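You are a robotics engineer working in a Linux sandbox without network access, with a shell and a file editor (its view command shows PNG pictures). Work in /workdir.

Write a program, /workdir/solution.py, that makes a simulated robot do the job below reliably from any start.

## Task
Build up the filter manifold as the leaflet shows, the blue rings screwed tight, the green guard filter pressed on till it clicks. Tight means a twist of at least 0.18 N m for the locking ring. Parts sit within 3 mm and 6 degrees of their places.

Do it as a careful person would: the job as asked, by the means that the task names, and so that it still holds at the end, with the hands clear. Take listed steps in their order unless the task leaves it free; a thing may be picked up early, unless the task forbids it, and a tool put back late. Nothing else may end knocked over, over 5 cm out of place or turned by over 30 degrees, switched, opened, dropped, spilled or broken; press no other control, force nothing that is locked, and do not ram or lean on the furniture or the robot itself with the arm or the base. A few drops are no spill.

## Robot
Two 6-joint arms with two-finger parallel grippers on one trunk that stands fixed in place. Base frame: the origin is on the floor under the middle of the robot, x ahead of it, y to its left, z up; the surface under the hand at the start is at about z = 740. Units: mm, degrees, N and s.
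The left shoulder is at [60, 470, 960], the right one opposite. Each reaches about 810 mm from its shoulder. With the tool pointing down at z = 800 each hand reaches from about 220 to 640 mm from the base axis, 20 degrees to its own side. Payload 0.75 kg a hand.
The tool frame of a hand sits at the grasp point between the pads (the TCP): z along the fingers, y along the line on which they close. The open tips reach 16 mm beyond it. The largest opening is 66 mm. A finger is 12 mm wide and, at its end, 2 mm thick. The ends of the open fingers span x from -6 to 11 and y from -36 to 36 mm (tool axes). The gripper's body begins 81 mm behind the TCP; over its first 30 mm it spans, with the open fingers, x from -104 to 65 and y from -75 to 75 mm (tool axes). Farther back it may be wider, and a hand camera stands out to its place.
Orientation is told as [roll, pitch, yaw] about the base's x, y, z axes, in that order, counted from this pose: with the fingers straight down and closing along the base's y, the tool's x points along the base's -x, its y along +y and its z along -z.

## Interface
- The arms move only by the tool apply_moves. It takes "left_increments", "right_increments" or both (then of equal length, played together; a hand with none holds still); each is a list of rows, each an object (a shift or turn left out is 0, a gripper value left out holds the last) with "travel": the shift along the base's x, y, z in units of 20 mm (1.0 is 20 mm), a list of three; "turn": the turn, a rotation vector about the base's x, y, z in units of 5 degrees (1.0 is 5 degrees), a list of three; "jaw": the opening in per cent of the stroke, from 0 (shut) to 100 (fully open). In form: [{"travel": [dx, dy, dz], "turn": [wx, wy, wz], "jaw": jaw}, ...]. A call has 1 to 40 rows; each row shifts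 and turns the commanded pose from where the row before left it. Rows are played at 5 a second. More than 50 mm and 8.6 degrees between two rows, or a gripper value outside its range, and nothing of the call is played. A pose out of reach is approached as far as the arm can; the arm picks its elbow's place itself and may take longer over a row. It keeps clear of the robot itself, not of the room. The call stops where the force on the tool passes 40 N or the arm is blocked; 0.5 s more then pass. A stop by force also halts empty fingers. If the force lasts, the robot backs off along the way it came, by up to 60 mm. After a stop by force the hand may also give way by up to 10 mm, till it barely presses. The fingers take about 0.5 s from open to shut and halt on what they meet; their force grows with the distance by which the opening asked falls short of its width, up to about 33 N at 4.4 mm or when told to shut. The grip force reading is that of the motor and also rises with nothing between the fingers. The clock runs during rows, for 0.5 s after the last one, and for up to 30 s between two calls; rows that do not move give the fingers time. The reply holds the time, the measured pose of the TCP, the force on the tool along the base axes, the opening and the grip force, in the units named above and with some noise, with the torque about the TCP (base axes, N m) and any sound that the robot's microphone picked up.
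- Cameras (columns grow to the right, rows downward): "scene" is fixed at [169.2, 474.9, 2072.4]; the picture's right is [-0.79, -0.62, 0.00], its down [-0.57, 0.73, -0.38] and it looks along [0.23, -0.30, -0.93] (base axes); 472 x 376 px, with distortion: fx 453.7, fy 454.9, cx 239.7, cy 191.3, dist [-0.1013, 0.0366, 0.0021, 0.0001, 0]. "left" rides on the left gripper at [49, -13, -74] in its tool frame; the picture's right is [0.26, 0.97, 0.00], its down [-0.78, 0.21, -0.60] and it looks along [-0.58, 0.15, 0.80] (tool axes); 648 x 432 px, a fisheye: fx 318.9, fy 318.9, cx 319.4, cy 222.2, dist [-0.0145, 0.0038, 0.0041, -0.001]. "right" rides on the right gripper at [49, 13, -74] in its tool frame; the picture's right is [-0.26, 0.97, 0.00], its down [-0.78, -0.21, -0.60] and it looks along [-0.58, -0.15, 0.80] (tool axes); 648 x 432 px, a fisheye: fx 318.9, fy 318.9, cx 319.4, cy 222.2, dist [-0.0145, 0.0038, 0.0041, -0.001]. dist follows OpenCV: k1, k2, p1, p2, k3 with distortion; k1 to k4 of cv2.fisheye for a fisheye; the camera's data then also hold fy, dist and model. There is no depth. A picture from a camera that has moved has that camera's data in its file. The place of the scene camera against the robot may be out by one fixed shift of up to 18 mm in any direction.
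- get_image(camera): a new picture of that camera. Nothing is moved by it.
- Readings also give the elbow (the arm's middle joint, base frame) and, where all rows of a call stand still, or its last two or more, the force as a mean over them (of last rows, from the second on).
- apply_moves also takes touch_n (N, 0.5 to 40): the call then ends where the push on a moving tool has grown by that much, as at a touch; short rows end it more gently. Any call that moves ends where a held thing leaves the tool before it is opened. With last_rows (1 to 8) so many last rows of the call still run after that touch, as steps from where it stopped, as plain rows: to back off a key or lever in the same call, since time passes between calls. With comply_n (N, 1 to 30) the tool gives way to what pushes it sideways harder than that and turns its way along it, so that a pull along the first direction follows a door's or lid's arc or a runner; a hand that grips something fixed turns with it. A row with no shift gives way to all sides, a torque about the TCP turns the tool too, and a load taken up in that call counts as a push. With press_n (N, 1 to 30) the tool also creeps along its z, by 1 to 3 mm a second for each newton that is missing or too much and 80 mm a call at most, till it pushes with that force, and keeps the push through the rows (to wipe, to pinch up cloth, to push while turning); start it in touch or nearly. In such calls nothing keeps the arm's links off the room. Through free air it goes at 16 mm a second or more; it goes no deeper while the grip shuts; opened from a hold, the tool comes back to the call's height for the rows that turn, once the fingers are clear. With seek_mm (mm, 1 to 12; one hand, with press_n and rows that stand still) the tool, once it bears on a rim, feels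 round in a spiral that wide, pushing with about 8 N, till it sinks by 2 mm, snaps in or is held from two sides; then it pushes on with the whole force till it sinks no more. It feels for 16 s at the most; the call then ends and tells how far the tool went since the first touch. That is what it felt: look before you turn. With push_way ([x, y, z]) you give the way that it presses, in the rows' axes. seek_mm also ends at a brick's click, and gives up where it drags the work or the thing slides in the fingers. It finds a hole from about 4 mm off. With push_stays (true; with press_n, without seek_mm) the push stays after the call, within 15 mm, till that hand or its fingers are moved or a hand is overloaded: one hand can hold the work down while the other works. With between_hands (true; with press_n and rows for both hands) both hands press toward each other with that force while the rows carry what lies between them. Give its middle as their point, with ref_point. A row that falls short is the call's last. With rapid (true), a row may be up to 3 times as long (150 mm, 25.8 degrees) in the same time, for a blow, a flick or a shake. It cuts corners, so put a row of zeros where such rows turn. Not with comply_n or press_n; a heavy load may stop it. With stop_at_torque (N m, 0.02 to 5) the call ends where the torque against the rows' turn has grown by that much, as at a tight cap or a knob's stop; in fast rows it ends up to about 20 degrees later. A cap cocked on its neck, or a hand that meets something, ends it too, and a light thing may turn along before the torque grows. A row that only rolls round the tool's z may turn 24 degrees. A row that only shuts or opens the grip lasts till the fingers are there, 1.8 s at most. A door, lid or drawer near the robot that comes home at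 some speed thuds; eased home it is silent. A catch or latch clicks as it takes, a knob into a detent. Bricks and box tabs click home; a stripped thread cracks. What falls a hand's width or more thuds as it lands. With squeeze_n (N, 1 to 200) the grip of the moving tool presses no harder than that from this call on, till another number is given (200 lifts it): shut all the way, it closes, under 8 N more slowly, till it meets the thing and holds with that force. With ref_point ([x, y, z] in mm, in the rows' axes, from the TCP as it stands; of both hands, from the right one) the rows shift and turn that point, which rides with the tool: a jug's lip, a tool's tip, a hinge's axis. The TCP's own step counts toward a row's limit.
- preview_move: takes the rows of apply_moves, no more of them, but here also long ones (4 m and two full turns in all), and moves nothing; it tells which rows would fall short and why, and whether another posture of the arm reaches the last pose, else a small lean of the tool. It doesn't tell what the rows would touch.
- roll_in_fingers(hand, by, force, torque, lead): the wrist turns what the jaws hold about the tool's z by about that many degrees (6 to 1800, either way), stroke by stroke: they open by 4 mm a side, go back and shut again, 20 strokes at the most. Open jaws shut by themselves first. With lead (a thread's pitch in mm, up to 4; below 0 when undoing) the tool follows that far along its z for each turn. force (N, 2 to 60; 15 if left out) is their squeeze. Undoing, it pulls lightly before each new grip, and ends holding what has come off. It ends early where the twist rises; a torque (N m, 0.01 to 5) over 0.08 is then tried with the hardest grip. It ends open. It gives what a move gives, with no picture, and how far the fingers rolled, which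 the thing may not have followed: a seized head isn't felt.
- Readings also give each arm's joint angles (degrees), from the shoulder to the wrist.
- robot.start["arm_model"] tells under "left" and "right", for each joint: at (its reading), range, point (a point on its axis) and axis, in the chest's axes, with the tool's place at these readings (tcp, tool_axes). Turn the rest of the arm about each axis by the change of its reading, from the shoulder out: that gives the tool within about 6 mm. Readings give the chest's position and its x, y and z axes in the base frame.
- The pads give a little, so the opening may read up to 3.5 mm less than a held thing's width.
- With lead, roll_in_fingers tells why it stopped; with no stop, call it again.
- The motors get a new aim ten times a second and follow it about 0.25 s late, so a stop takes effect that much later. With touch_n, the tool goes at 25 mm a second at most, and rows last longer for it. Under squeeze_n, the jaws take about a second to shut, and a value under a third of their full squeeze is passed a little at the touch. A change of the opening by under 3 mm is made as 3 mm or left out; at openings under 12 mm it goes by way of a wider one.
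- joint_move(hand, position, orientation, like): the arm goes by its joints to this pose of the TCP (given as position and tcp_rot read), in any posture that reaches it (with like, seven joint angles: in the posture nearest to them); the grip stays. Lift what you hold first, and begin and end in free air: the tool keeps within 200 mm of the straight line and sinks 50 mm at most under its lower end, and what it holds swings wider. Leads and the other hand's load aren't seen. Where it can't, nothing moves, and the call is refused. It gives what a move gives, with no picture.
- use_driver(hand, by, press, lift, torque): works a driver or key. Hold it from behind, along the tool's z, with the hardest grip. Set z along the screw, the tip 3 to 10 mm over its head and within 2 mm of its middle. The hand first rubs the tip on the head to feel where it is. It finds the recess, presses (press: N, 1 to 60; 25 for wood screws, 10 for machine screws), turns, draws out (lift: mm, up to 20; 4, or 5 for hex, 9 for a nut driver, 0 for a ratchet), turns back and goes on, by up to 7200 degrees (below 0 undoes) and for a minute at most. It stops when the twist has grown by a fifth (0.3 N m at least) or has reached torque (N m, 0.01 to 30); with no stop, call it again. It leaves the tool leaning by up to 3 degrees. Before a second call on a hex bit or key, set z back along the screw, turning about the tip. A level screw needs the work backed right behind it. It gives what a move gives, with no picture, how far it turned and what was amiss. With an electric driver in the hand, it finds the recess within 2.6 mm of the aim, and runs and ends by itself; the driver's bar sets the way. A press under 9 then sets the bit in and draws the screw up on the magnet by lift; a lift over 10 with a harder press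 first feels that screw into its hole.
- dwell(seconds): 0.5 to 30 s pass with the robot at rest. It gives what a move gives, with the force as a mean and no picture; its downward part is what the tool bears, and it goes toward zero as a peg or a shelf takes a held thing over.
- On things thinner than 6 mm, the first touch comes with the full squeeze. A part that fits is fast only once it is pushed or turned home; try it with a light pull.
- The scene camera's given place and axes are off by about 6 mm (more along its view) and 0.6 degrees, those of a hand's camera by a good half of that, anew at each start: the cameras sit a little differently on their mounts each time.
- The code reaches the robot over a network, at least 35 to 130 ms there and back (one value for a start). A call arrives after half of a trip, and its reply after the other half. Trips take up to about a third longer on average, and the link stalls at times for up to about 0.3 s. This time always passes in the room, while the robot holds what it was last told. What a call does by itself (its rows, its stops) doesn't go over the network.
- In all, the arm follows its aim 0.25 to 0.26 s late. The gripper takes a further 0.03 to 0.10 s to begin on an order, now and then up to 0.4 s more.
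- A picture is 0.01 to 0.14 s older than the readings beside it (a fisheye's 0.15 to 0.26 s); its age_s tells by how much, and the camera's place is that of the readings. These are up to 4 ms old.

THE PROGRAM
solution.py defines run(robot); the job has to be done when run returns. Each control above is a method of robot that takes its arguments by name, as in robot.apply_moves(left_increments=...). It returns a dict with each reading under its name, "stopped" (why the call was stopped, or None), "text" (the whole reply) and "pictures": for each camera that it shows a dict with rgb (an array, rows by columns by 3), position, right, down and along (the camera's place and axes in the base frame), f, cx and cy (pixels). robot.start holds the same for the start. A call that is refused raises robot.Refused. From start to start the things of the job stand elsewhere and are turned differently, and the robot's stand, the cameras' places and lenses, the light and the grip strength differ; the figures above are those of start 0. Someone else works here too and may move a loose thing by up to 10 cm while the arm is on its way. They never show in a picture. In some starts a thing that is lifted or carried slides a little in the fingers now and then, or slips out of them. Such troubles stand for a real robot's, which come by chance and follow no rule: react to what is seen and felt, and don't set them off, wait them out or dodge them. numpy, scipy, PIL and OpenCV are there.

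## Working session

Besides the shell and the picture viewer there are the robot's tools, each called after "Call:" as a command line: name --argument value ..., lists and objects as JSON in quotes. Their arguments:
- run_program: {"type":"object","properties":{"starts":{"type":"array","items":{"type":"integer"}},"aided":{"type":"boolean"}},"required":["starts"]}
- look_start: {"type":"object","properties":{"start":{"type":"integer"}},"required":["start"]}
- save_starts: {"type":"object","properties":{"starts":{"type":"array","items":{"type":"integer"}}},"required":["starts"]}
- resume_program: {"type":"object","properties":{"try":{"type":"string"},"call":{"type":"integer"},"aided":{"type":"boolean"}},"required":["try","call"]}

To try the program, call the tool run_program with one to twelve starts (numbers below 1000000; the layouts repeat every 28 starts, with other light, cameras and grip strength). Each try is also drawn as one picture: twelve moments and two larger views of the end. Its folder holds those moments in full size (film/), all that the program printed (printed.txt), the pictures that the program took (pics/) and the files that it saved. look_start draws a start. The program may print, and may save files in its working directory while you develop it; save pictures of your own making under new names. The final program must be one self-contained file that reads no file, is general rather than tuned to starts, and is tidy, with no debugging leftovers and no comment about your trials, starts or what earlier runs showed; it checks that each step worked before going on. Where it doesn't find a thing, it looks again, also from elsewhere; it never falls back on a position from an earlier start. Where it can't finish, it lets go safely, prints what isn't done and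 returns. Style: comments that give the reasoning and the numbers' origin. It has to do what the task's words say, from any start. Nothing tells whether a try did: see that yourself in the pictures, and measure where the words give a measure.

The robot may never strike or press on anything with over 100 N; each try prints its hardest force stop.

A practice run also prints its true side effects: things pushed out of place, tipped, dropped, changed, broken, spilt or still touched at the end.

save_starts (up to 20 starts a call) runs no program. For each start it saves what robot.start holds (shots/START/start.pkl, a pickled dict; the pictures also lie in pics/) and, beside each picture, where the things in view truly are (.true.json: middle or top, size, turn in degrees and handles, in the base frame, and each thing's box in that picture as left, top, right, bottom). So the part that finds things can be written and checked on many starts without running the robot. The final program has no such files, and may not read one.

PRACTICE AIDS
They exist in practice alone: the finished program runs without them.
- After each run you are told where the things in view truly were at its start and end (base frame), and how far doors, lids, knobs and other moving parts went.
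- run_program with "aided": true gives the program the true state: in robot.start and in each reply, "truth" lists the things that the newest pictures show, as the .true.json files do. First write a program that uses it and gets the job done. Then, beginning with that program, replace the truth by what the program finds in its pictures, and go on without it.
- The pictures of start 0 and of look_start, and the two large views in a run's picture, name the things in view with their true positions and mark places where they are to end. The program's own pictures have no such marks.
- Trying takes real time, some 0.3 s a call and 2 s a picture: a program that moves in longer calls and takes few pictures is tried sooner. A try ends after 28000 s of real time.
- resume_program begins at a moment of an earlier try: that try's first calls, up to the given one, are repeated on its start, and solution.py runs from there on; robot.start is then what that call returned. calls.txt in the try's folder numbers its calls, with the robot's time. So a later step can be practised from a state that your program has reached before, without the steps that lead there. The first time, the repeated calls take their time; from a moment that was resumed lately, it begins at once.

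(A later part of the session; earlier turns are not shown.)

View /tmp/a.png

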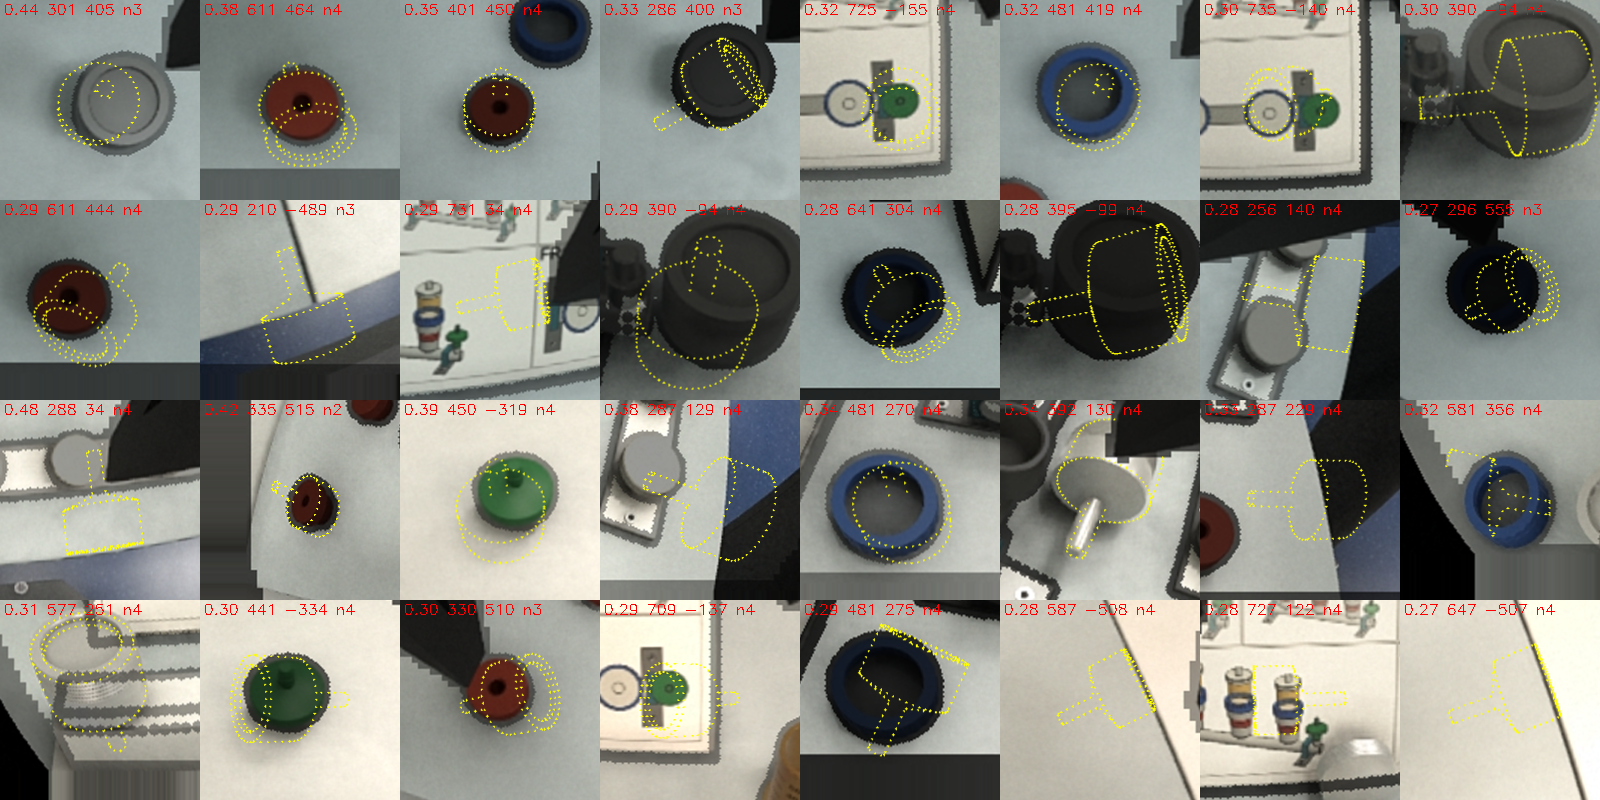

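```bash
cd /workdir; wc -l dev/src/*.py dev/*.py; cat dev/src/00*.py dev/src/10_arm.py dev/src/20_shapes.py
```

```text
   251 dev/src/10_arm.py
   187 dev/src/20_shapes.py
   215 dev/src/30_vision.py
   170 dev/src/40_calib.py
   130 dev/src/45_find.py
   136 dev/src/50_plan.py
   155 dev/src/60_bench.py
    78 dev/src/70_hand.py
    30 dev/base0.py
    10 dev/build.py
    30 dev/d_run.py
    14 dev/d_state.py
    58 dev/fing.py
    22 dev/kin0.py
    42 dev/lib.py
   150 dev/off.py
    12 dev/plot.py
    10 dev/t_a.py
    17 dev/t_move.py
    15 dev/t_survey.py
    96 dev/t_x.py
     7 dev/vs.py
    53 dev/x_common.py
  1888 total
import collections
import functools
import itertools

import cv2
import numpy as np
from scipy.ndimage import map_coordinates
from scipy.optimize import least_squares
from scipy.spatial import ConvexHull
from scipy.spatial.transform import Rotation

DEG = np.pi / 180
UP = np.array([0.0, 0.0, 1.0])
TABLE = 740.0  # the bench top; the arms are calibrated against it, so it is 740 by definition


class Trouble(Exception):
    """A step did not work; the caller looks again and tries anew."""


# ----------------------------------------------------------------------------- geometry

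def unit(v):
    return v / (np.linalg.norm(v, axis=-1, keepdims=True) + 1e-12)


def angle(a, b):
    return np.arccos(np.clip((a * b).sum(-1), -1, 1))


def about(axis, turn):
    """Rotation matrices about x, y or z (0, 1, 2) for any array of angles."""
    turn = np.asarray(turn, float)
    i, j = (axis + 1) % 3, (axis + 2) % 3
    R = np.zeros(turn.shape + (3, 3))
    R[..., axis, axis] = 1
    R[..., i, i] = R[..., j, j] = np.cos(turn)
    R[..., j, i], R[..., i, j] = np.sin(turn), -np.sin(turn)
    return R


def spin(vector):
    return Rotation.from_rotvec(vector).as_matrix()


def spin_between(R_from, R_to):
    return Rotation.from_matrix(R_to @ np.swapaxes(R_from, -1, -2)).as_rotvec()


def nearest_rotation(M):
    u, _, vt = np.linalg.svd(M)
    return u @ vt


def frame_of(axis):
    """A frame with z along the axis and y level."""
    y = np.cross(UP, axis)
    y = unit(y) if np.linalg.norm(y) > 0.05 else unit(np.cross(axis, [1.0, 0, 0]))
    return np.array([np.cross(y, axis), y, axis]).T


# ----------------------------------------------------------------------------- arms

# Link lengths and joint ranges are those of robot.start["arm_model"]. The joints are waist,
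# shoulder, elbow, forearm roll, wrist pitch and wrist roll. The elbow keeps 17 degrees from
# straight and the wrist 14 from straight, where the robot's own controller stalls.
UPPER_ARM, FOREARM, HAND = np.array([60.0, 0, 300]), 300.0, 199.7
LOWEST = np.array([-120, -90, 28, -120, 14, -168]) * DEG
HIGHEST = np.array([120, 66, 170, 120, 121, 168]) * DEG
TOOL_IN_HAND = np.array([[0, 0, 1.0], [0, 1, 0], [-1, 0, 0]])
DOWN = np.diag([-1.0, 1, -1])  # the tool at roll, pitch and yaw 0

STIFFNESS = np.array([65.0, 250, 230, 35, 85, 10])  # N m per rad, from pushing on the bench

# What the calibration finds for each arm, and the spread to expect of it (mm, rad, rad per N m).
ZERO, SHIFT, LEAN, FLEX = slice(0, 6), slice(6, 9), slice(9, 11), slice(11, 15)
LENS_SHIFT, LENS_TURN = slice(15, 18), slice(18, 21)
ERROR_SPREAD = np.r_[[2.5 * DEG] * 6, [4.0] * 3, [0.5 * DEG] * 2,
                     np.array([0.1, 0.1, 0.3, 0.4]) * DEG, 3.2, 2.0, 3.5, [0.25 * DEG] * 3]


def links(q):
    """Elbow, wrist and TCP (from the shoulder), the tool's axes and the joints' axes."""
    upper = about(2, q[..., 0]) @ about(1, q[..., 1])
    fore = upper @ about(1, q[..., 2] - np.pi / 2)
    rolled = fore @ about(0, q[..., 3])
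    hand = rolled @ about(1, q[..., 4]) @ about(0, q[..., 5])
    elbow = upper @ UPPER_ARM
    wrist = elbow + FOREARM * fore[..., 0]
    axes = np.stack([UP + 0 * elbow, upper[..., 1], upper[..., 1], fore[..., 0], rolled[..., 1],
                     hand[..., 0]], -2)
    return elbow, wrist, wrist + HAND * hand[..., 0], hand @ TOOL_IN_HAND, axes


def solve_joints(p, R):
    """Elbow-up joints for tool poses given from the shoulder; NaN beyond reach."""
    wrist = p - HAND * R[..., 2]
    d, upper = np.linalg.norm(wrist, axis=-1), np.linalg.norm(UPPER_ARM)
    crank = np.arctan2(UPPER_ARM[0], UPPER_ARM[2])
    with np.errstate(invalid="ignore"):
        rise = np.arccos((upper ** 2 + d ** 2 - FOREARM ** 2) / (2 * upper * d))
        bend = np.arccos((upper ** 2 + FOREARM ** 2 - d ** 2) / (2 * upper * FOREARM))
    waist = np.arctan2(wrist[..., 1], wrist[..., 0])
    shoulder = np.arctan2(np.hypot(wrist[..., 0], wrist[..., 1]), wrist[..., 2]) - rise - crank
    elbow = np.pi - bend + crank
    fore = about(2, waist) @ about(1, shoulder + elbow - np.pi / 2)
    M = np.swapaxes(fore, -1, -2) @ R @ TOOL_IN_HAND.T
    return np.stack([waist, shoulder, elbow, np.arctan2(M[..., 1, 0], -M[..., 2, 0]),
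                     np.arccos(np.clip(M[..., 0, 0], -1, 1)),
                     np.arctan2(M[..., 0, 1], M[..., 0, 2])], -1)


def weight_torques(q):
    """Rough torques (N m) of the arm's weight on shoulder, elbow, forearm roll and wrist pitch."""
    elbow, wrist, tcp, _, axes = links(q)
    hand = 9.0 * 0.45 * (tcp - wrist)  # about 9 N a link, near its middle
    fore = hand + 9.0 * 1.5 * (wrist - elbow)
    moments = np.stack([fore + 9.0 * 2.5 * elbow, fore, hand, hand], -2)
    return (np.cross(moments, -UP) * axes[..., 1:5, :]).sum(-1) / 1000


def friction(q):
    """How far each joint trails its command while it slides, measured by stepping the command.

    The shoulder's gear binds the more, the more weight it bears."""
    return np.array([0.09, 0.15 + 0.078 * abs(weight_torques(q)[0]), 0.42, 0.22, 0.2, 0.08]) * DEG


class Arm:
    """One arm. Joint values are always those that the motors read; poses are true ones."""

    def __init__(self, robot, side):
        self.robot, self.side = robot, side
        self.sign = 1 if side == "left" else -1
        self.shoulder = np.array([60.0, 470 * self.sign, 960])
        # The hand camera as the task gives it, with the digits that the pictures' data add.
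        self.lens = np.array([48.5, -12.85 * self.sign, -73.7])
        self.lens_axes = nearest_rotation(np.array([[0.2559 * self.sign, 0.9667, 0],
                                                    [-0.7759, 0.2053 * self.sign, -0.5966],
                                                    [-0.5767, 0.1528 * self.sign, 0.8025]]).T)
        self.error = np.zeros(len(ERROR_SPREAD))
        self.lag = np.zeros(6)  # how far the command is thought to be ahead of each joint
        self.load = None  # the part in the fingers, in the tool's frame
        self.read(robot.start)

    def read(self, reply):
        side = self.side
        R = Rotation.from_euler("xyz", reply[side + "_tcp_rot"], degrees=True).as_matrix() @ DOWN
        self.q = solve_joints(np.array(reply[side + "_position"]) - self.shoulder, R)
        self.width = float(reply[side + "_gripper_width"])
        self.reply = reply
        return reply

    def _base(self, error):
        return self.shoulder + error[SHIFT], spin([*error[LEAN], 0])

    def tool(self, q=None, error=None):
        """True place and axes of the tool."""
        error = self.error if error is None else error
        q = (self.q if q is None else q) + error[ZERO]
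        q[..., 1:5] += error[FLEX] * weight_torques(q)
        origin, lean = self._base(error)
        _, _, p, R, _ = links(q)
        return origin + p @ lean.T, lean @ R

    def camera(self, q, error=None):
        error = self.error if error is None else error
        p, R = self.tool(q, error)
        return (p + R @ (self.lens + error[LENS_SHIFT]),
                R @ spin(error[LENS_TURN]) @ self.lens_axes)

    def joints(self, p, R, slack=0.0):
        """Joint readings that put the tool truly there; NaN where the arm can't."""
        origin, lean = self._base(self.error)
        bent = solve_joints((p - origin) @ lean, lean.T @ R)
        q = bent.copy()
        for _ in range(2):
            q[..., 1:5] = bent[..., 1:5] - self.error[FLEX] * weight_torques(q)
        q -= self.error[ZERO]
        return np.where(((q >= LOWEST - slack) & (q <= HIGHEST + slack)).all(-1, keepdims=True), q, np.nan)

    def call(self, rows, **options):
        return self.read(self.robot.apply_moves(**{self.side + "_increments": rows}, **options))

    def play(self, commands, turning=True, jaw=None, **options):
        """Take the command through these joint sets, one a row; gives why it stopped, if it did."""
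        _, _, p, R, _ = links(np.array([self.q + self.lag, *commands]))
        # The robot rounds each row's shift to 0.1 mm; rounding the sum keeps that from adding up.
        rows = [{"travel": (shift / 20).tolist()} for shift in np.diff(np.round(p - p[0], 1), axis=0)]
        for row, turn in zip(rows, spin_between(R[:-1], R[1:]) if turning else ()):
            row["turn"] = (turn / (5 * DEG)).tolist()
        if jaw is not None:
            rows[0]["jaw"] = float(np.clip(jaw / 0.66, 0, 100))
        for first in range(0, len(rows), 40):
            stopped = self.call(rows[first:first + 40], **options)["stopped"]
            self.lag = (commands[-1] - self.q) * (not stopped)  # a stop sets the command back
            if stopped:
                return stopped
        return None

    def follow(self, legs, jaw=None, rest=True, **options):
        """Go through (joints, mm per row) legs, the command leading each joint by its friction.

        To come to rest the lead is taken back at the end, so that no joint creeps on."""
        if not np.isfinite([goal for goal, _ in legs]).all():
            raise Trouble("out of the %s arm's reach" % self.side)
        start, commands = self.q, []
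        for goal, step in legs:
            _, _, p, R, _ = links(np.linspace(start, goal, 5))
            count = 4 * max(np.linalg.norm(np.diff(p, axis=0), axis=1).max() / step,
                            np.linalg.norm(spin_between(R[:-1], R[1:]), axis=1).max()
                            / (min(step, 18) * 0.36 * DEG))
            lead = np.clip((goal - start) / (0.1 * DEG), -1, 1) * friction(goal)
            commands += list(np.linspace(start, goal, int(count) + 2)[1:] + lead)
            slid, start = np.abs(goal - start) > 1.2 * DEG, goal
        stopped = self.play(commands + [commands[-1]] * (1 + rest) + [start] * rest, jaw=jaw, **options)
        # The arm sags by up to 14 mm, so the command is best known from where the joints that
        # slid have come to rest.
        self.lag = np.clip(np.where(slid, lead * (not (rest or stopped)), self.lag), -friction(self.q), friction(self.q))
        return stopped

    def nudge(self, *ways):
        """Shift the command by these ways, one a row, without turning it.

        A call that turns puts the tool off by 0.15 degrees, a millimetre at the tips."""
        _, _, p, R, _ = links(self.q + self.lag)
        slopes = self.tool(solve_joints(p + np.eye(3), R))[0] - self.tool(solve_joints(p, R))[0]
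        commands = solve_joints(p + np.cumsum(ways, 0) @ np.linalg.inv(slopes), R)
        if not np.isfinite(commands).all():
            raise Trouble("out of the %s arm's reach" % self.side)
        return self.play(commands, turning=False)

    def aim(self, command, step):
        """Take the command itself to these joints, whatever the arm does."""
        start = self.q + self.lag
        count = int(np.linalg.norm(links(command)[2] - links(start)[2]) / step) + 2
        return self.play(np.linspace(start, command, count)[1:])

    def at(self, point):
        """Where a point is that rides with the tool."""
        p, R = self.tool()
        return p + R @ point

    def ahead(self, point):
        """How far the command is ahead of such a point."""
        p, R = self.tool(self.q + self.lag)
        return p + R @ point - self.at(point)

    def sideways(self):
        """The way that the waist moves the hand."""
        return np.array([-np.sin(self.q[0]), np.cos(self.q[0]), 0])
# ----------------------------------------------------------------------------- shapes

class Shape:
    """A round thing: its half outline as (radius, height) corners, anticlockwise, in mm.

    `faint` lists the corners that make no visible edge."""

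    def __init__(self, outline, faint=()):
        self.outline, self.faint = np.array(outline, float), faint
        self.radius, self.top = self.outline.max(0)
        self.middle = (self.outline[:, 1].min() + self.top) / 2
        self.size = np.hypot(self.radius, self.top - self.middle)
        # Signed distances on a 0.25 mm grid: to the thing, and to it with its hollows filled.
        mask = np.zeros((1000, 500), np.uint8)
        cv2.fillPoly(mask, [np.round((self.outline + [0, 80]) * 64).astype(np.int32)], 1, shift=4)
        self.hollow, self.filled = (
            np.float16(cv2.distanceTransform(1 - solid, cv2.DIST_L2, 5)
                       - cv2.distanceTransform(solid, cv2.DIST_L2, 5)) / 4
            for solid in (mask, np.maximum.accumulate(mask[:, ::-1], 1)[:, ::-1].copy()))
        self.skin = np.array([(r * np.cos(a), r * np.sin(a), z)
                              for one, two in zip(self.outline, np.roll(self.outline, -1, 0))
                              for r, z in np.linspace(one, two, int(np.linalg.norm(two - one) / 12) + 1, False)
                              for a in np.linspace(0, 2 * np.pi, int(r * 0.7) + 1, False)])
        # It can rest on each side of its hull: these are the tilts of the axis.
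        hull = ConvexHull(np.vstack([self.outline, self.outline * (-1, 1)]) - (0, self.middle))
        self.rests = sorted(np.arccos(-nz) for (nr, nz, _), ends in zip(hull.equations, hull.simplices)
                            if nr > -1e-6 and np.linalg.norm(np.diff(hull.points[ends], axis=0)) > 7)

    def poses(self, tilts, step=15 * DEG):
        """(axis, height of the middle) when it touches a level top with its axis so tilted."""
        r, z = self.outline.T
        return [(about(2, heading) @ about(1, tilt) @ UP,
                 (r * np.sin(tilt) - (z - self.middle) * np.cos(tilt)).max())
                for tilt in tilts for heading in (np.arange(0, 6.28, step) if np.sin(tilt) > 0.1 else [0])]

    @staticmethod
    def cell(r, z):
        return np.clip(z * 4 + 320.5, 0, 999).astype(int), np.minimum(r * 4 + 0.5, 499).astype(int)

    def hides(self, eye, X):
        """Which of the points (in the shape's frame) it hides from the eye."""
        way = unit(eye - X)
        nearest = ((UP * self.middle - X) * way).sum(1, keepdims=True)
        along = np.clip(nearest + np.arange(-self.size, self.size, 1.2), 0.8,
                        np.linalg.norm(eye - X, axis=1, keepdims=True))
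        P = X[:, None] + way[:, None] * along[..., None]
        return (self.hollow[self.cell(np.hypot(P[..., 0], P[..., 1]), P[..., 2])] < -0.45).any(1)

    @functools.lru_cache(None)
    def contour(self, slant, distance):
        """Points and directions of the edges seen from an eye in the x-z plane, 4 px apart."""
        eye = UP * self.middle + distance * np.array([np.sin(slant), 0, np.cos(slant)])
        spacing, rows = 4 * distance / 320, []
        for i, (r, z) in enumerate(self.outline):
            if r > 0 and i not in self.faint:
                for a in np.linspace(0, 2 * np.pi, int(np.clip(6.3 * r / spacing, 8, 80)), False):
                    rows.append([r * np.cos(a), r * np.sin(a), z, -np.sin(a), np.cos(a), 0])
            dr, dz = self.outline[(i + 1) % len(self.outline)] - (r, z)
            grazing = dz * r - dr * (z - eye[2])  # where the sight line just touches this wall
            if dz > 2 and abs(grazing) < dz * eye[0]:
                count = max(1, int(np.hypot(dr, dz) * np.sin(slant) / spacing))
                for t, side in itertools.product((np.arange(count) + 0.5) / count, (-1, 1)):
                    a = side * np.arccos(grazing / (dz * eye[0]))
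                    out = np.array([np.cos(a), np.sin(a), 0])
                    rows.append([*((r + t * dr) * out + (z + t * dz) * UP), *(dr * out + dz * UP)])
        rows = np.array(rows)
        rows = rows[~self.hides(eye, rows[:, :3])]
        return rows[:, :3], unit(rows[:, 3:])


SHAPES = {
    "guard": Shape([(0, 0), (8, 0), (8, 20), (21.8, 20), (21.8, 28), (4.2, 32), (4.2, 49), (0, 49)],
                   faint=[2, 5]),
    "bung": Shape([(5, 0), (13.4, 0), (15.6, 17), (21, 17), (21, 28), (5.6, 28), (5, 27)],
                  faint=[0, 2, 6]),
    "head": Shape([(0, 0), (4.5, 0), (4.5, 30), (24.9, 38), (24.9, 66), (19.4, 66), (19.4, 62.5),
                   (0, 62.5)], faint=[2]),
    "frit": Shape([(0, 0), (17.9, 0), (17.9, 6), (0, 6)]),
    "funnel": Shape([(20, 0), (24.3, 0), (24.3, 2.5), (21.3, 2.5), (21.3, 62), (20, 62)],
                    faint=[0, 3, 5]),
    "ring": Shape([(25.5, 0), (29.1, 0), (29.1, 17), (22, 17), (22, 11.5), (25.5, 11.5)]),
    # Head, frit, funnel and ring screwed together.
    "unit": Shape([(0, 0), (4.5, 0), (4.5, 30), (24.9, 38), (24.9, 57.8), (29.1, 57.8), (29.1, 74.8),
                   (21.3, 74.8), (21.3, 128), (20, 128), (20, 68.5), (0, 68.5)], faint=[2, 4, 10]),
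    "lid": Shape([(0, 0), (25, 0), (25, 11.2), (6.7, 11.2), (6.7, 25), (0, 25)]),
    # The fixed things are given from the bench up.
    "cup": Shape([(0, 39), (19.2, 39), (19.2, 61.3), (15.8, 61.3), (15.8, 41), (0, 41)], faint=[4]),
    "nipple": Shape([(0, 30), (8, 30), (8, 45.2), (5, 45.2), (5, 57.5), (0, 57.5)], faint=[1]),
}


class Thing:
    """A round thing in the room: `foot` is height 0 of its outline, `axis` points up that outline."""

    def __init__(self, kind, foot, axis=UP):
        self.kind, self.shape = kind, SHAPES[kind]
        self.foot, self.axis = np.array(foot, float), np.array(axis, float)
        self.size = self.shape.size
        self.score = 0.0

    @classmethod
    def around(cls, kind, middle, axis=UP):
        return cls(kind, middle - axis * SHAPES[kind].middle, axis)

    @property
    def middle(self):
        return self.foot + self.axis * self.shape.middle

    @property
    def skin(self):
        """Points all over its surface."""
        return self.foot + self.shape.skin @ frame_of(self.axis).T

    def move(self, shift, turn=np.eye(3)):
        middle, self.axis = self.middle + shift, turn @ self.axis
        self.foot = middle - self.axis * self.shape.middle

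    def gap(self, X):
        d = X - self.foot
        z = d @ self.axis
        return self.shape.filled[self.shape.cell(np.sqrt(np.abs((d * d).sum(-1) - z * z)), z)]

    def hides(self, eye, X):
        frame = frame_of(self.axis)
        return self.shape.hides((eye - self.foot) @ frame, (X - self.foot) @ frame)

    def edges(self, eye):
        way = eye - self.middle
        distance = np.linalg.norm(way)
        x = unit(way - self.axis * (way @ self.axis) + 1e-6)
        frame = np.array([x, np.cross(self.axis, x), self.axis])
        X, T = self.shape.contour(round(angle(way / distance, self.axis) / 0.04) * 0.04,
                                  1.15 ** round(np.log(distance) / np.log(1.15)))
        return self.foot + X @ frame, T @ frame


class Block:
    """A convex solid, the hull of its corners."""

    def __init__(self, corners):
        self.corners = np.array(corners, float)
        self.planes = ConvexHull(self.corners).equations
        alike = np.abs(self.planes[:, None] - self.planes).max(2) < 1e-4
        self.planes = self.planes[np.unique(alike.argmax(0))]
        self.middle = self.corners.mean(0)
        self.size = np.linalg.norm(self.corners - self.middle, axis=1).max()
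        self.skin = self.corners

    def move(self, shift, turn=np.eye(3)):
        self.__init__(self.middle + shift + (self.corners - self.middle) @ turn.T)

    def edges(self, eye):
        on = np.abs(self.corners @ self.planes[:, :3].T + self.planes[:, 3]) < 0.05
        facing, X, T = self.planes[:, :3] @ eye + self.planes[:, 3] > 0, [], []
        for (a, on_a), (b, on_b) in itertools.combinations(zip(self.corners, on), 2):
            if (on_a & on_b).sum() > 1 and (on_a & on_b & facing).any():
                count = int(np.linalg.norm(b - a) / 5) + 1
                X += list(np.linspace(a, b, 2 * count + 1)[1::2])
                T += [unit(b - a)] * count
        return np.reshape(X, (-1, 3)), np.reshape(T, (-1, 3))

    def gap(self, X):
        return (X @ self.planes[:, :3].T + self.planes[:, 3]).max(-1)

    def hides(self, eye, X, margin=-0.4):
        outside = self.planes[:, :3] @ eye + self.planes[:, 3] - margin
        slope = (X - eye) @ self.planes[:, :3].T + 1e-9
        meet = -outside / slope
        enter = np.where(slope < 0, meet, 0).max(-1)
        return enter < np.minimum(np.where(slope > 0, meet, 1).min(-1), 1)


def box(x, y, z):
    return np.array(list(itertools.product(x, y, z)), float)


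# A finger's cross sections in the tool frame as (z, x from, x to, y from, y to), y counted
# outward from the opening. Fitted to its outline in the hand cameras at seven openings.
FINGER = np.array([(16.1, -1.7, 8.1, 0, 2), (-45, -23.7, 20.4, 6, 28.4),
                   (-44, -23, 24, 6, 28), (-52, -27, 30.5, 6.5, 33), (-81, -27, 30.5, 6.5, 36)])


@functools.lru_cache(None)
def finger_blocks(width):
    return [Block(np.vstack([box((x0, x1), (side * (width / 2 + y0), side * (width / 2 + y1)), [z])
                             for z, x0, x1, y0, y1 in sections]))
            for side in (-1, 1) for sections in (FINGER[:2], FINGER[2:])]cat: 'dev/src/00*.py': No such file or directory
```

```bash
cd /workdir; cat dev/src/30_vision.py dev/src/45_find.py
```

```text
# ----------------------------------------------------------------------------- pictures

# Hue (OpenCV's 0 to 180) and least saturation of the coloured things.
COLOURS = {"bung": (-6, 9, 125), "funnel": (12, 24, 95), "guard": (52, 78, 105),
           "ring": (103, 118, 115)}


NB=1.5
class View:
    """A picture of a hand camera, with the camera's true place."""

    def __init__(self, arm, picture):
        self.arm, self.width, self.rgb = arm, arm.width, picture["rgb"]
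        self.smooth = cv2.GaussianBlur(self.rgb, (0, 0), 0.7)
        self.unexplained, self.grains = None, {}
        self.focal = np.array([picture["f"], picture["fy"]], np.float32)
        self.centre = np.array([picture["cx"], picture["cy"]], np.float32)
        self.bend = np.array(picture["dist"], np.float32)
        axes = nearest_rotation(np.array([picture["right"], picture["down"], picture["along"]]).T)
        R = axes @ arm.lens_axes.T
        self.q = solve_joints(np.array(picture["position"]) - R @ arm.lens - arm.shoulder, R)
        self.slack = np.zeros(6)  # this picture's own small departure from the arm's model
        self.place()

    def place(self):
        eye, axes = self.arm.camera(self.q)
        self.eye, self.axes = eye + self.slack[:3], spin(self.slack[3:]) @ axes
        self.tool = self.arm.tool(self.q)

    def project(self, X):
        Q = (X - self.eye).astype(np.float32) @ self.axes.astype(np.float32)
        r = np.sqrt(Q[..., 0] ** 2 + Q[..., 1] ** 2) + 1e-6
        a = np.arctan2(r, Q[..., 2])
        return Q[..., :2] * (a * self._stretch(np.minimum(a, 1.4)) / r)[..., None] * self.focal + self.centre

    def _stretch(self, a):
        k, s = self.bend, a * a
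        return 1 + s * (k[0] + s * (k[1] + s * (k[2] + s * k[3])))

    def rays(self, pixels):
        d = (np.asarray(pixels, float) - self.centre) / self.focal
        a = r = np.linalg.norm(d, axis=-1, keepdims=True) + 1e-9
        for _ in range(3):
            a = r / self._stretch(a)
        return np.concatenate([d * np.sin(a) / r, np.cos(a)], -1) @ self.axes.T

    def on_level(self, pixels, z):
        way = self.rays(pixels)
        return self.eye + way * (z - self.eye[2]) / np.minimum(way[..., 2:], -1e-3)

    def slopes(self, X):
        """Pixels per mm of a shift along the base's axes, (points, 2, 3)."""
        step = np.eye(3)[:, None] * 0.5
        return np.moveaxis(self.project(X + step) - self.project(X - step), 0, -1).astype(float)

    def shows(self, X):
        """Which points lie in the picture and are not behind a finger."""
        pixels, (p, R) = self.project(X), self.tool
        rows, columns = self.rgb.shape[:2]
        good = ((pixels > 5) & (pixels < (columns - 6, rows - 6))).all(-1)
        good &= np.linalg.norm(pixels - self.centre, axis=-1) < 338  # the fisheye's dark corners
        for block in finger_blocks(round(self.width * 2) / 2):
            good &= ~block.hides((self.eye - p) @ R, (X - p) @ R, margin=0.6)
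        return good

    def free(self):
        rows, columns = self.rgb.shape[:2]
        pixels = np.dstack(np.meshgrid(np.arange(1.5, columns, 4), np.arange(1.5, rows, 4)))
        good = self.shows(self.eye + 300 * self.rays(pixels)).astype(np.uint8)
        return cv2.resize(cv2.erode(good, np.ones((2, 2))), (columns, rows),
                          interpolation=cv2.INTER_NEAREST)

    def overlook(self, known):
        """From now on `grain` leaves out these things: the round ones whole, of blocks the edges."""
        self.unexplained, self.grains = self.free.copy(), {}
        for thing in known:
            X = thing.edges(self.eye)[0]
            pixels = np.int32(self.project(X[unit(X - self.eye) @ self.axes[:, 2] > 0.3]).round())
            if isinstance(thing, Thing) and len(pixels):
                cv2.fillConvexPoly(self.unexplained, cv2.convexHull(pixels), 0)
            cv2.polylines(self.unexplained, np.stack([pixels, pixels], 1), False, 0, 7)

    def grain(self, blur):
        """Per pixel: the edge's direction (as doubled angle) times how clear it is, and if it counts.

        They are kept as bytes, 100 standing for 0."""
        if blur not in self.grains:
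            image = cv2.GaussianBlur(self.rgb.astype(np.float32), (0, 0), blur)
            gx, gy = cv2.Sobel(image, -1, 1, 0) / 8, cv2.Sobel(image, -1, 0, 1) / 8
            xx, xy, yy = (cv2.transform(product, np.ones((1, 3))) for product in (gx * gx, gx * gy, gy * gy))
            noise = max(5.0 / blur ** NB, 5 * np.median((xx + yy)[::4, ::4][self.free[::4, ::4] > 0]))
            weight = self.unexplained / (xx + yy + noise)
            self.grains[blur] = np.uint8(
                100 * np.dstack([(xx - yy) * weight, 2 * xy * weight, self.unexplained]) + 100.5)
        return self.grains[blur]

    def blobs(self, kind):
        """Patches of the kind's colour: (pixel, place, size against the thing's, wholly seen)."""
        low, high, least = COLOURS[kind]
        hue, saturation, value = cv2.split(cv2.cvtColor(self.smooth, cv2.COLOR_RGB2HSV))
        mask = ((hue.astype(int) - low) % 180 <= high - low) & (saturation >= least) & (value > 45)
        mask = cv2.morphologyEx(mask.astype(np.uint8), cv2.MORPH_CLOSE, np.ones((3, 3))) & self.free
        inner, shape, found = cv2.erode(self.free, np.ones((5, 5))), SHAPES[kind], []
        for line in cv2.findContours(mask, cv2.RETR_EXTERNAL, cv2.CHAIN_APPROX_NONE)[0]:
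            hull = cv2.moments(cv2.convexHull(line))
            if hull["m00"] > 60:
                pixel = np.array([hull["m10"], hull["m01"]]) / hull["m00"]
                place = self.on_level(pixel, TABLE + shape.middle)
                size = np.sqrt(hull["m00"] / np.pi) / self.focal[0] * np.linalg.norm(place - self.eye)
                if on_bench(place):
                    found.append((pixel, place, size / shape.radius,
                                  inner[line[:, 0, 1], line[:, 0, 0]].all()))
        return found

    def match(self, thing, others, reach):
        """Look for the thing's edges within `reach` px across where they should be.

        Gives the edge points, how their pixels move across the edge per mm, the offsets found
        and how far each is to be trusted."""
        X, T = thing.edges(self.eye)
        seen = self.shows(X)
        way = unit(thing.middle - self.eye)
        for other in others:
            d = other.middle - self.eye
            if (other is not thing and seen.any()
                    and np.linalg.norm(np.cross(d, way)) < other.size + thing.size):
                seen[seen] = ~other.hides(self.eye, X[seen])
        if seen.sum() < 8:
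            return None
        X, T = X[seen], T[seen]
        slopes = self.slopes(X)
        along = unit(np.einsum("nij,nj->ni", slopes, T))
        across = along[:, ::-1] * (-1, 1)
        steps = np.arange(-reach - 1, reach + 1.01, 0.5)
        line = self.project(X)[:, None] + across[:, None] * steps[:, None]
        # Three lines side by side: an edge that runs another way fades in their mean.
        colours = sum(cv2.remap(self.smooth, (line + along[:, None] * s).astype(np.float32), None,
                                cv2.INTER_CUBIC) / 3 for s in (-1.5, 0, 1.5))
        rise = np.linalg.norm(colours[:, 2:] - colours[:, :-2], axis=2)
        before, at, after, steps = rise[:, :-2], rise[:, 1:-1], rise[:, 2:], steps[2:-2]
        merit = np.sqrt(at) * np.exp(-0.5 * (steps / (0.8 * reach)) ** 2) * (at >= before) * (at >= after)
        best = np.arange(len(X)), merit.argmax(1)
        offset = steps[best[1]] + np.clip(0.25 * (after - before)[best]
                                          / ((2 * at - before - after)[best] + 1e-3), -0.3, 0.3)
        trust = np.clip((at[best] - 2.5) / 6, 0, 1) * (merit[best] > 0)
        return X, np.einsum("ni,nij->nj", across, slopes), offset, trust


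def on_bench(place):
    """Within the arms' reach in front of the robot."""
    return 180 < place[0] < 860 and abs(place[1]) < 660


def views_of(places, views, count):
    """For each place the nearest views that show it, those that show all round it first."""
    probes = np.reshape(places, (-1, 1, 3)) + [(0, 0, 0), (22, 0, 0), (-22, 0, 0), (0, 22, 0), (0, -22, 0)]
    far = np.array([np.linalg.norm(probes[:, 0] - view.eye, axis=1)
                    / (view.shows(probes).mean(1) + 0.01) ** 2 for view in views]).T
    return [[views[i] for i in row.argsort()[:count] if row[i] < 750] for row in far]


def slide(things, views, offsets, blur=1.0, count=48):
    """How well the pictures' edges agree with each thing at each offset (0 to 1).

    Offsets beyond 25 mm are rough, as the picture is taken to move in step with them."""
    agreeing, shown = 0, count / 2  # so that a few points can't score high by chance
    for view in views:
        edges = [np.hstack(thing.edges(view.eye)) for thing in things]
        X, T = np.hsplit(np.vstack([rows[np.arange(count) * len(rows) // count] for rows in edges]), 2)
        slopes = view.slopes(X).astype(np.float32)
        x, y = unit(np.einsum("nij,nj->ni", slopes, T)).T
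        pixels = (np.float32(offsets) @ slopes.reshape(-1, 3).T).reshape(len(offsets), -1, 2) + view.project(X)
        grain = cv2.remap(view.grain(blur), pixels, None, cv2.INTER_NEAREST, borderValue=(100, 100, 100))
        wanted = np.zeros((len(X), 3, 2), np.float32)
        wanted[:, 0, 0], wanted[:, 1, 0], wanted[:, 2, 1] = y * y - x * x, -2 * x * y, 1
        wanted = wanted.reshape(len(things), -1, 2)
        sums = np.float32(grain.reshape(len(offsets), len(things), -1).swapaxes(0, 1)) @ wanted / 100
        sums -= wanted.sum(1, keepdims=True)
        agreeing, shown = agreeing + sums[..., 0], shown + sums[..., 1]
    return agreeing / shown


def level_grid(half, step):
    line = np.arange(-half, half + 0.01, step)
    return box(line, line, [0])


def fit(thing, views, others=(), spread=(10, 10, 10), tilt=0.2, reaches=(5, 3, 2, 2), frame=np.eye(3)):
    """Move the thing till its edges lie on those in the pictures; gives the share that do.

    `spread` (mm along the frame's axes) and `tilt` (rad about them) say how sure its present
    pose is."""
    weights = 1 / np.r_[spread, np.broadcast_to(tilt, 3)] ** 2
    both = np.kron(np.eye(2), frame)
    prior, moved = both @ np.diag(weights) @ both.T, np.zeros(6)
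    agreeing = count = 0
    for reach in reaches:
        H, g, agreeing, count = prior.copy(), -prior @ moved, 0, 8
        for view in views:
            matched = view.match(thing, others, reach)
            if matched is not None:
                X, slope, offset, trust = matched
                A = np.c_[slope, np.cross(X - thing.middle, slope)]
                # The errors of neighbouring points are alike, so a view counts as 30 at most.
                w = trust / (1 + (offset / (0.45 * reach)) ** 2) ** 2 * min(1, 30 / len(X)) / 0.4 ** 2
                H += A.T @ (A * w[:, None])
                g += A.T @ (w * offset)
                agreeing += (trust * np.exp(-0.5 * (offset / 0.8) ** 2)).sum()
                count += len(X)
        step = np.linalg.solve(H, g)
        thing.move(step[:3], spin(step[3:]))
        moved += step
    thing.score = agreeing / count
    return thing.score
# ----------------------------------------------------------------------------- finding things

CELL = 45.0
SURE = 0.55  # true things show 0.6 to 0.9 of their edges, chance likenesses 0.5 at most

# The work place as measured in pictures, in mm from the bench under the middle cup: x runs
# away from the robot, y along the manifold away from the nipple.
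CUPS, NIPPLE = (-100, 0, 100), -160
BENCH_X, BENCH_Y = (-190, 500), (-600, 600)
FRIT_STAND, POST = -125, 14.0
LEAFLET = 422.0, 307.0


def fixtures(origin, frame):
    """The manifold's body, frit stand and rack, which are screwed down as one set, and the walls."""
    solids = [[(13 * np.cos(a), y, 28 + 13 * np.sin(a)) for a in (np.arange(8) + 0.5) * 45 * DEG
               for y in (-170, 150)],
              box((FRIT_STAND - 18, FRIT_STAND + 18), (-104, 104), (0, 4)),
              box((112, 148), (15, 225), (0, 36)), box((107, 153), (1, 239), (0, 5.7))]
    for y in (-140, 140):
        solids += [box((-50, 50), (y - 12, y + 12), (0, 5)), box((-20, 20), (y - 5, y + 5), (0, 48))]
    for y in (-70, 0, 70):
        solids += [box((FRIT_STAND - 6, FRIT_STAND + 6), (y - 6, y + 6), (0, POST - 0.5))]
    walls = [box((-900, 600), (BENCH_Y[1], 700), (0, 900)), box((380, 600), (-900, 700), (0, 90)),
             box((BENCH_X[1], 600), (-900, 700), (0, 900))]  # the low one stands for the stores there
    return [[Block(origin + np.array(corners) @ frame.T) for corners in part] for part in (solids, walls)]


def best_of(found, keep):
    """The (score, thing) pairs that score highest, leaving out near copies."""
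    best = []
    for score, thing in sorted(found, key=lambda entry: -entry[0]):
        if len(best) < keep and not any(np.linalg.norm(thing.middle - other.middle) < 9
                                        and thing.axis @ other.axis > 0.9 for _, other in best):
            best.append((score, thing))
    return best


def candidates(kind, poses, places, views, keep):
    """The best matches of the kind in these poses (axis, height) round the places.

    Blurred edges forgive the coarse steps of the first pass; the second one is sharp."""
    grid, rough, sharp = level_grid(CELL / 2 - 2.5, 5), [], []
    for place, seen_by in zip(places, views_of(places, views, 4)):
        things = [Thing.around(kind, np.r_[place[:2], TABLE + height], axis) for axis, height in poses]
        if seen_by:
            scores = slide(things, seen_by, grid, BL, 32)
            for i in np.argsort(-scores.max(1))[:4]:
                things[i].move(grid[scores[i].argmax()])
                rough.append((scores[i].max(), things[i]))
    rough, grid = [thing for _, thing in best_of(rough, KP * keep)], level_grid(4.5, 1.5)
    for thing, seen_by in zip(rough, views_of([thing.middle for thing in rough], views, 4)):
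        turns = np.radians([-10, -5, 0, 5, 10] if abs(thing.axis[2]) < 0.99 else [0])
        things = [Thing.around(kind, thing.middle, axis) for axis in about(2, turns) @ thing.axis]
        if seen_by:
            scores = slide(things, seen_by, grid)
            i, j = np.unravel_index(scores.argmax(), scores.shape)
            things[i].move(grid[j])
            sharp.append((scores[i, j], things[i]))
    return [thing for _, thing in best_of(sharp, keep)]
BL,KP=1.8,6

def busy_cells(cells, views):
    """Those squares of the bench that show edges which no known thing accounts for."""
    grid = level_grid(CELL / 2 + 10, 3)

    def share(view, cell):
        grain = cv2.remap(view.grain(BL), view.project(cell + grid)[None], None, cv2.INTER_NEAREST,
                          borderValue=(100, 100, 100))[0] / 100 - 1
        return (np.hypot(grain[:, 0], grain[:, 1]) > 0.6).sum() / (grain[:, 2].sum() + 50)

    return [cell for cell, seen_by in zip(cells, views_of(cells, views, 4))
            if seen_by and np.median([share(view, cell) for view in seen_by]) > BT]
BT=.03

def blob_places(kind, views):
    places = [place for view in views for _, place, size, _ in view.blobs(kind) if 0.4 < size < 2.0]
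    return [np.mean(members, 0) for members in group(places, places, 18)]


def clash(a, b):
    """Whether two things would take up the same room."""
    return min(a.gap(b.skin).min(), b.gap(a.skin).min()) < -3.5


def refit(thing, views, others, **options):
    return fit(thing, views_of([thing.middle], views, 6)[0], others, **options)


def find_manifold(views, cells):
    """The cups and the nipple, from any two cups that stand the right way apart."""
    cups = [cup for cup in candidates("cup", [(UP, SHAPES["cup"].middle)], cells, views, 6)
            if refit(cup, views, (), spread=(10, 10, 2), tilt=0.001) > 0.45]
    best, found = 1.0, None
    for (a, b), (ya, yb) in itertools.product(itertools.permutations(cups, 2),
                                              itertools.combinations(CUPS, 2)):
        way = (b.foot - a.foot) * (1, 1, 0) / (yb - ya)
        if abs(np.linalg.norm(way) - 1) < 0.04:
            origin = np.r_[a.foot[:2], TABLE] - way * ya
            seats = [Thing("cup", origin + way * y) for y in CUPS] + [Thing("nipple", origin + way * NIPPLE)]
            score = sum(slide([seat], views_of([seat.middle], views, 6)[0], level_grid(2, 1)).max()
                        for seat in seats)
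            if score > best:
                best, found = score, seats
    return found


def find_leaflet(views, pairs):
    """The leaning card behind the work: the plane of its print, then its edges, then its prop."""
    spots = np.vstack([X[np.abs(offset) < 1] for _, _, X, _, offset, _ in crossings(pairs)])
    spots = spots[(spots[:, 2] > TABLE + 15) & (spots[:, 2] < TABLE + 300) & (np.abs(spots[:, 1]) < 550)]
    normals = np.array([about(2, yaw) @ about(1, -tilt) @ UP for yaw in np.arange(-40, 41, 2) * DEG
                        for tilt in np.arange(50, 81, 2) * DEG])
    counts = np.array([np.bincount(np.clip(-(spots @ normal) / 6 + 200, 0, 500).astype(int), minlength=501)
                       for normal in normals])
    best, layer = np.unravel_index(counts.argmax(), counts.shape)
    normal, depth = normals[best], (199.5 - layer) * 6
    for _ in range(3):
        on = spots[np.abs(spots @ normal - depth) < 4]
        fitted = np.linalg.svd(on - on.mean(0), full_matrices=False)[2][2]
        normal = fitted * np.sign(fitted @ normal)
        depth = on.mean(0) @ normal
    down, along, _ = frame_of(normal).T
    foot = on.mean(0) + down * (TABLE - on[:, 2].mean()) / down[2]
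    face = foot + box((-LEAFLET[1], 0), (-LEAFLET[0] / 2, LEAFLET[0] / 2), (-2, 0)) @ frame_of(normal).T
    cards = [Block(face + shift * along) for shift in range(-120, 121, 16)]
    shifts = np.arange(-8, 8, 2.0)[:, None] * along
    best, shift = divmod(slide(cards, views, shifts, count=60).argmax(), len(shifts))
    face = cards[best].corners + shifts[shift]
    return Block(np.vstack([face, face * (1, 1, 0) + UP * TABLE]))
```

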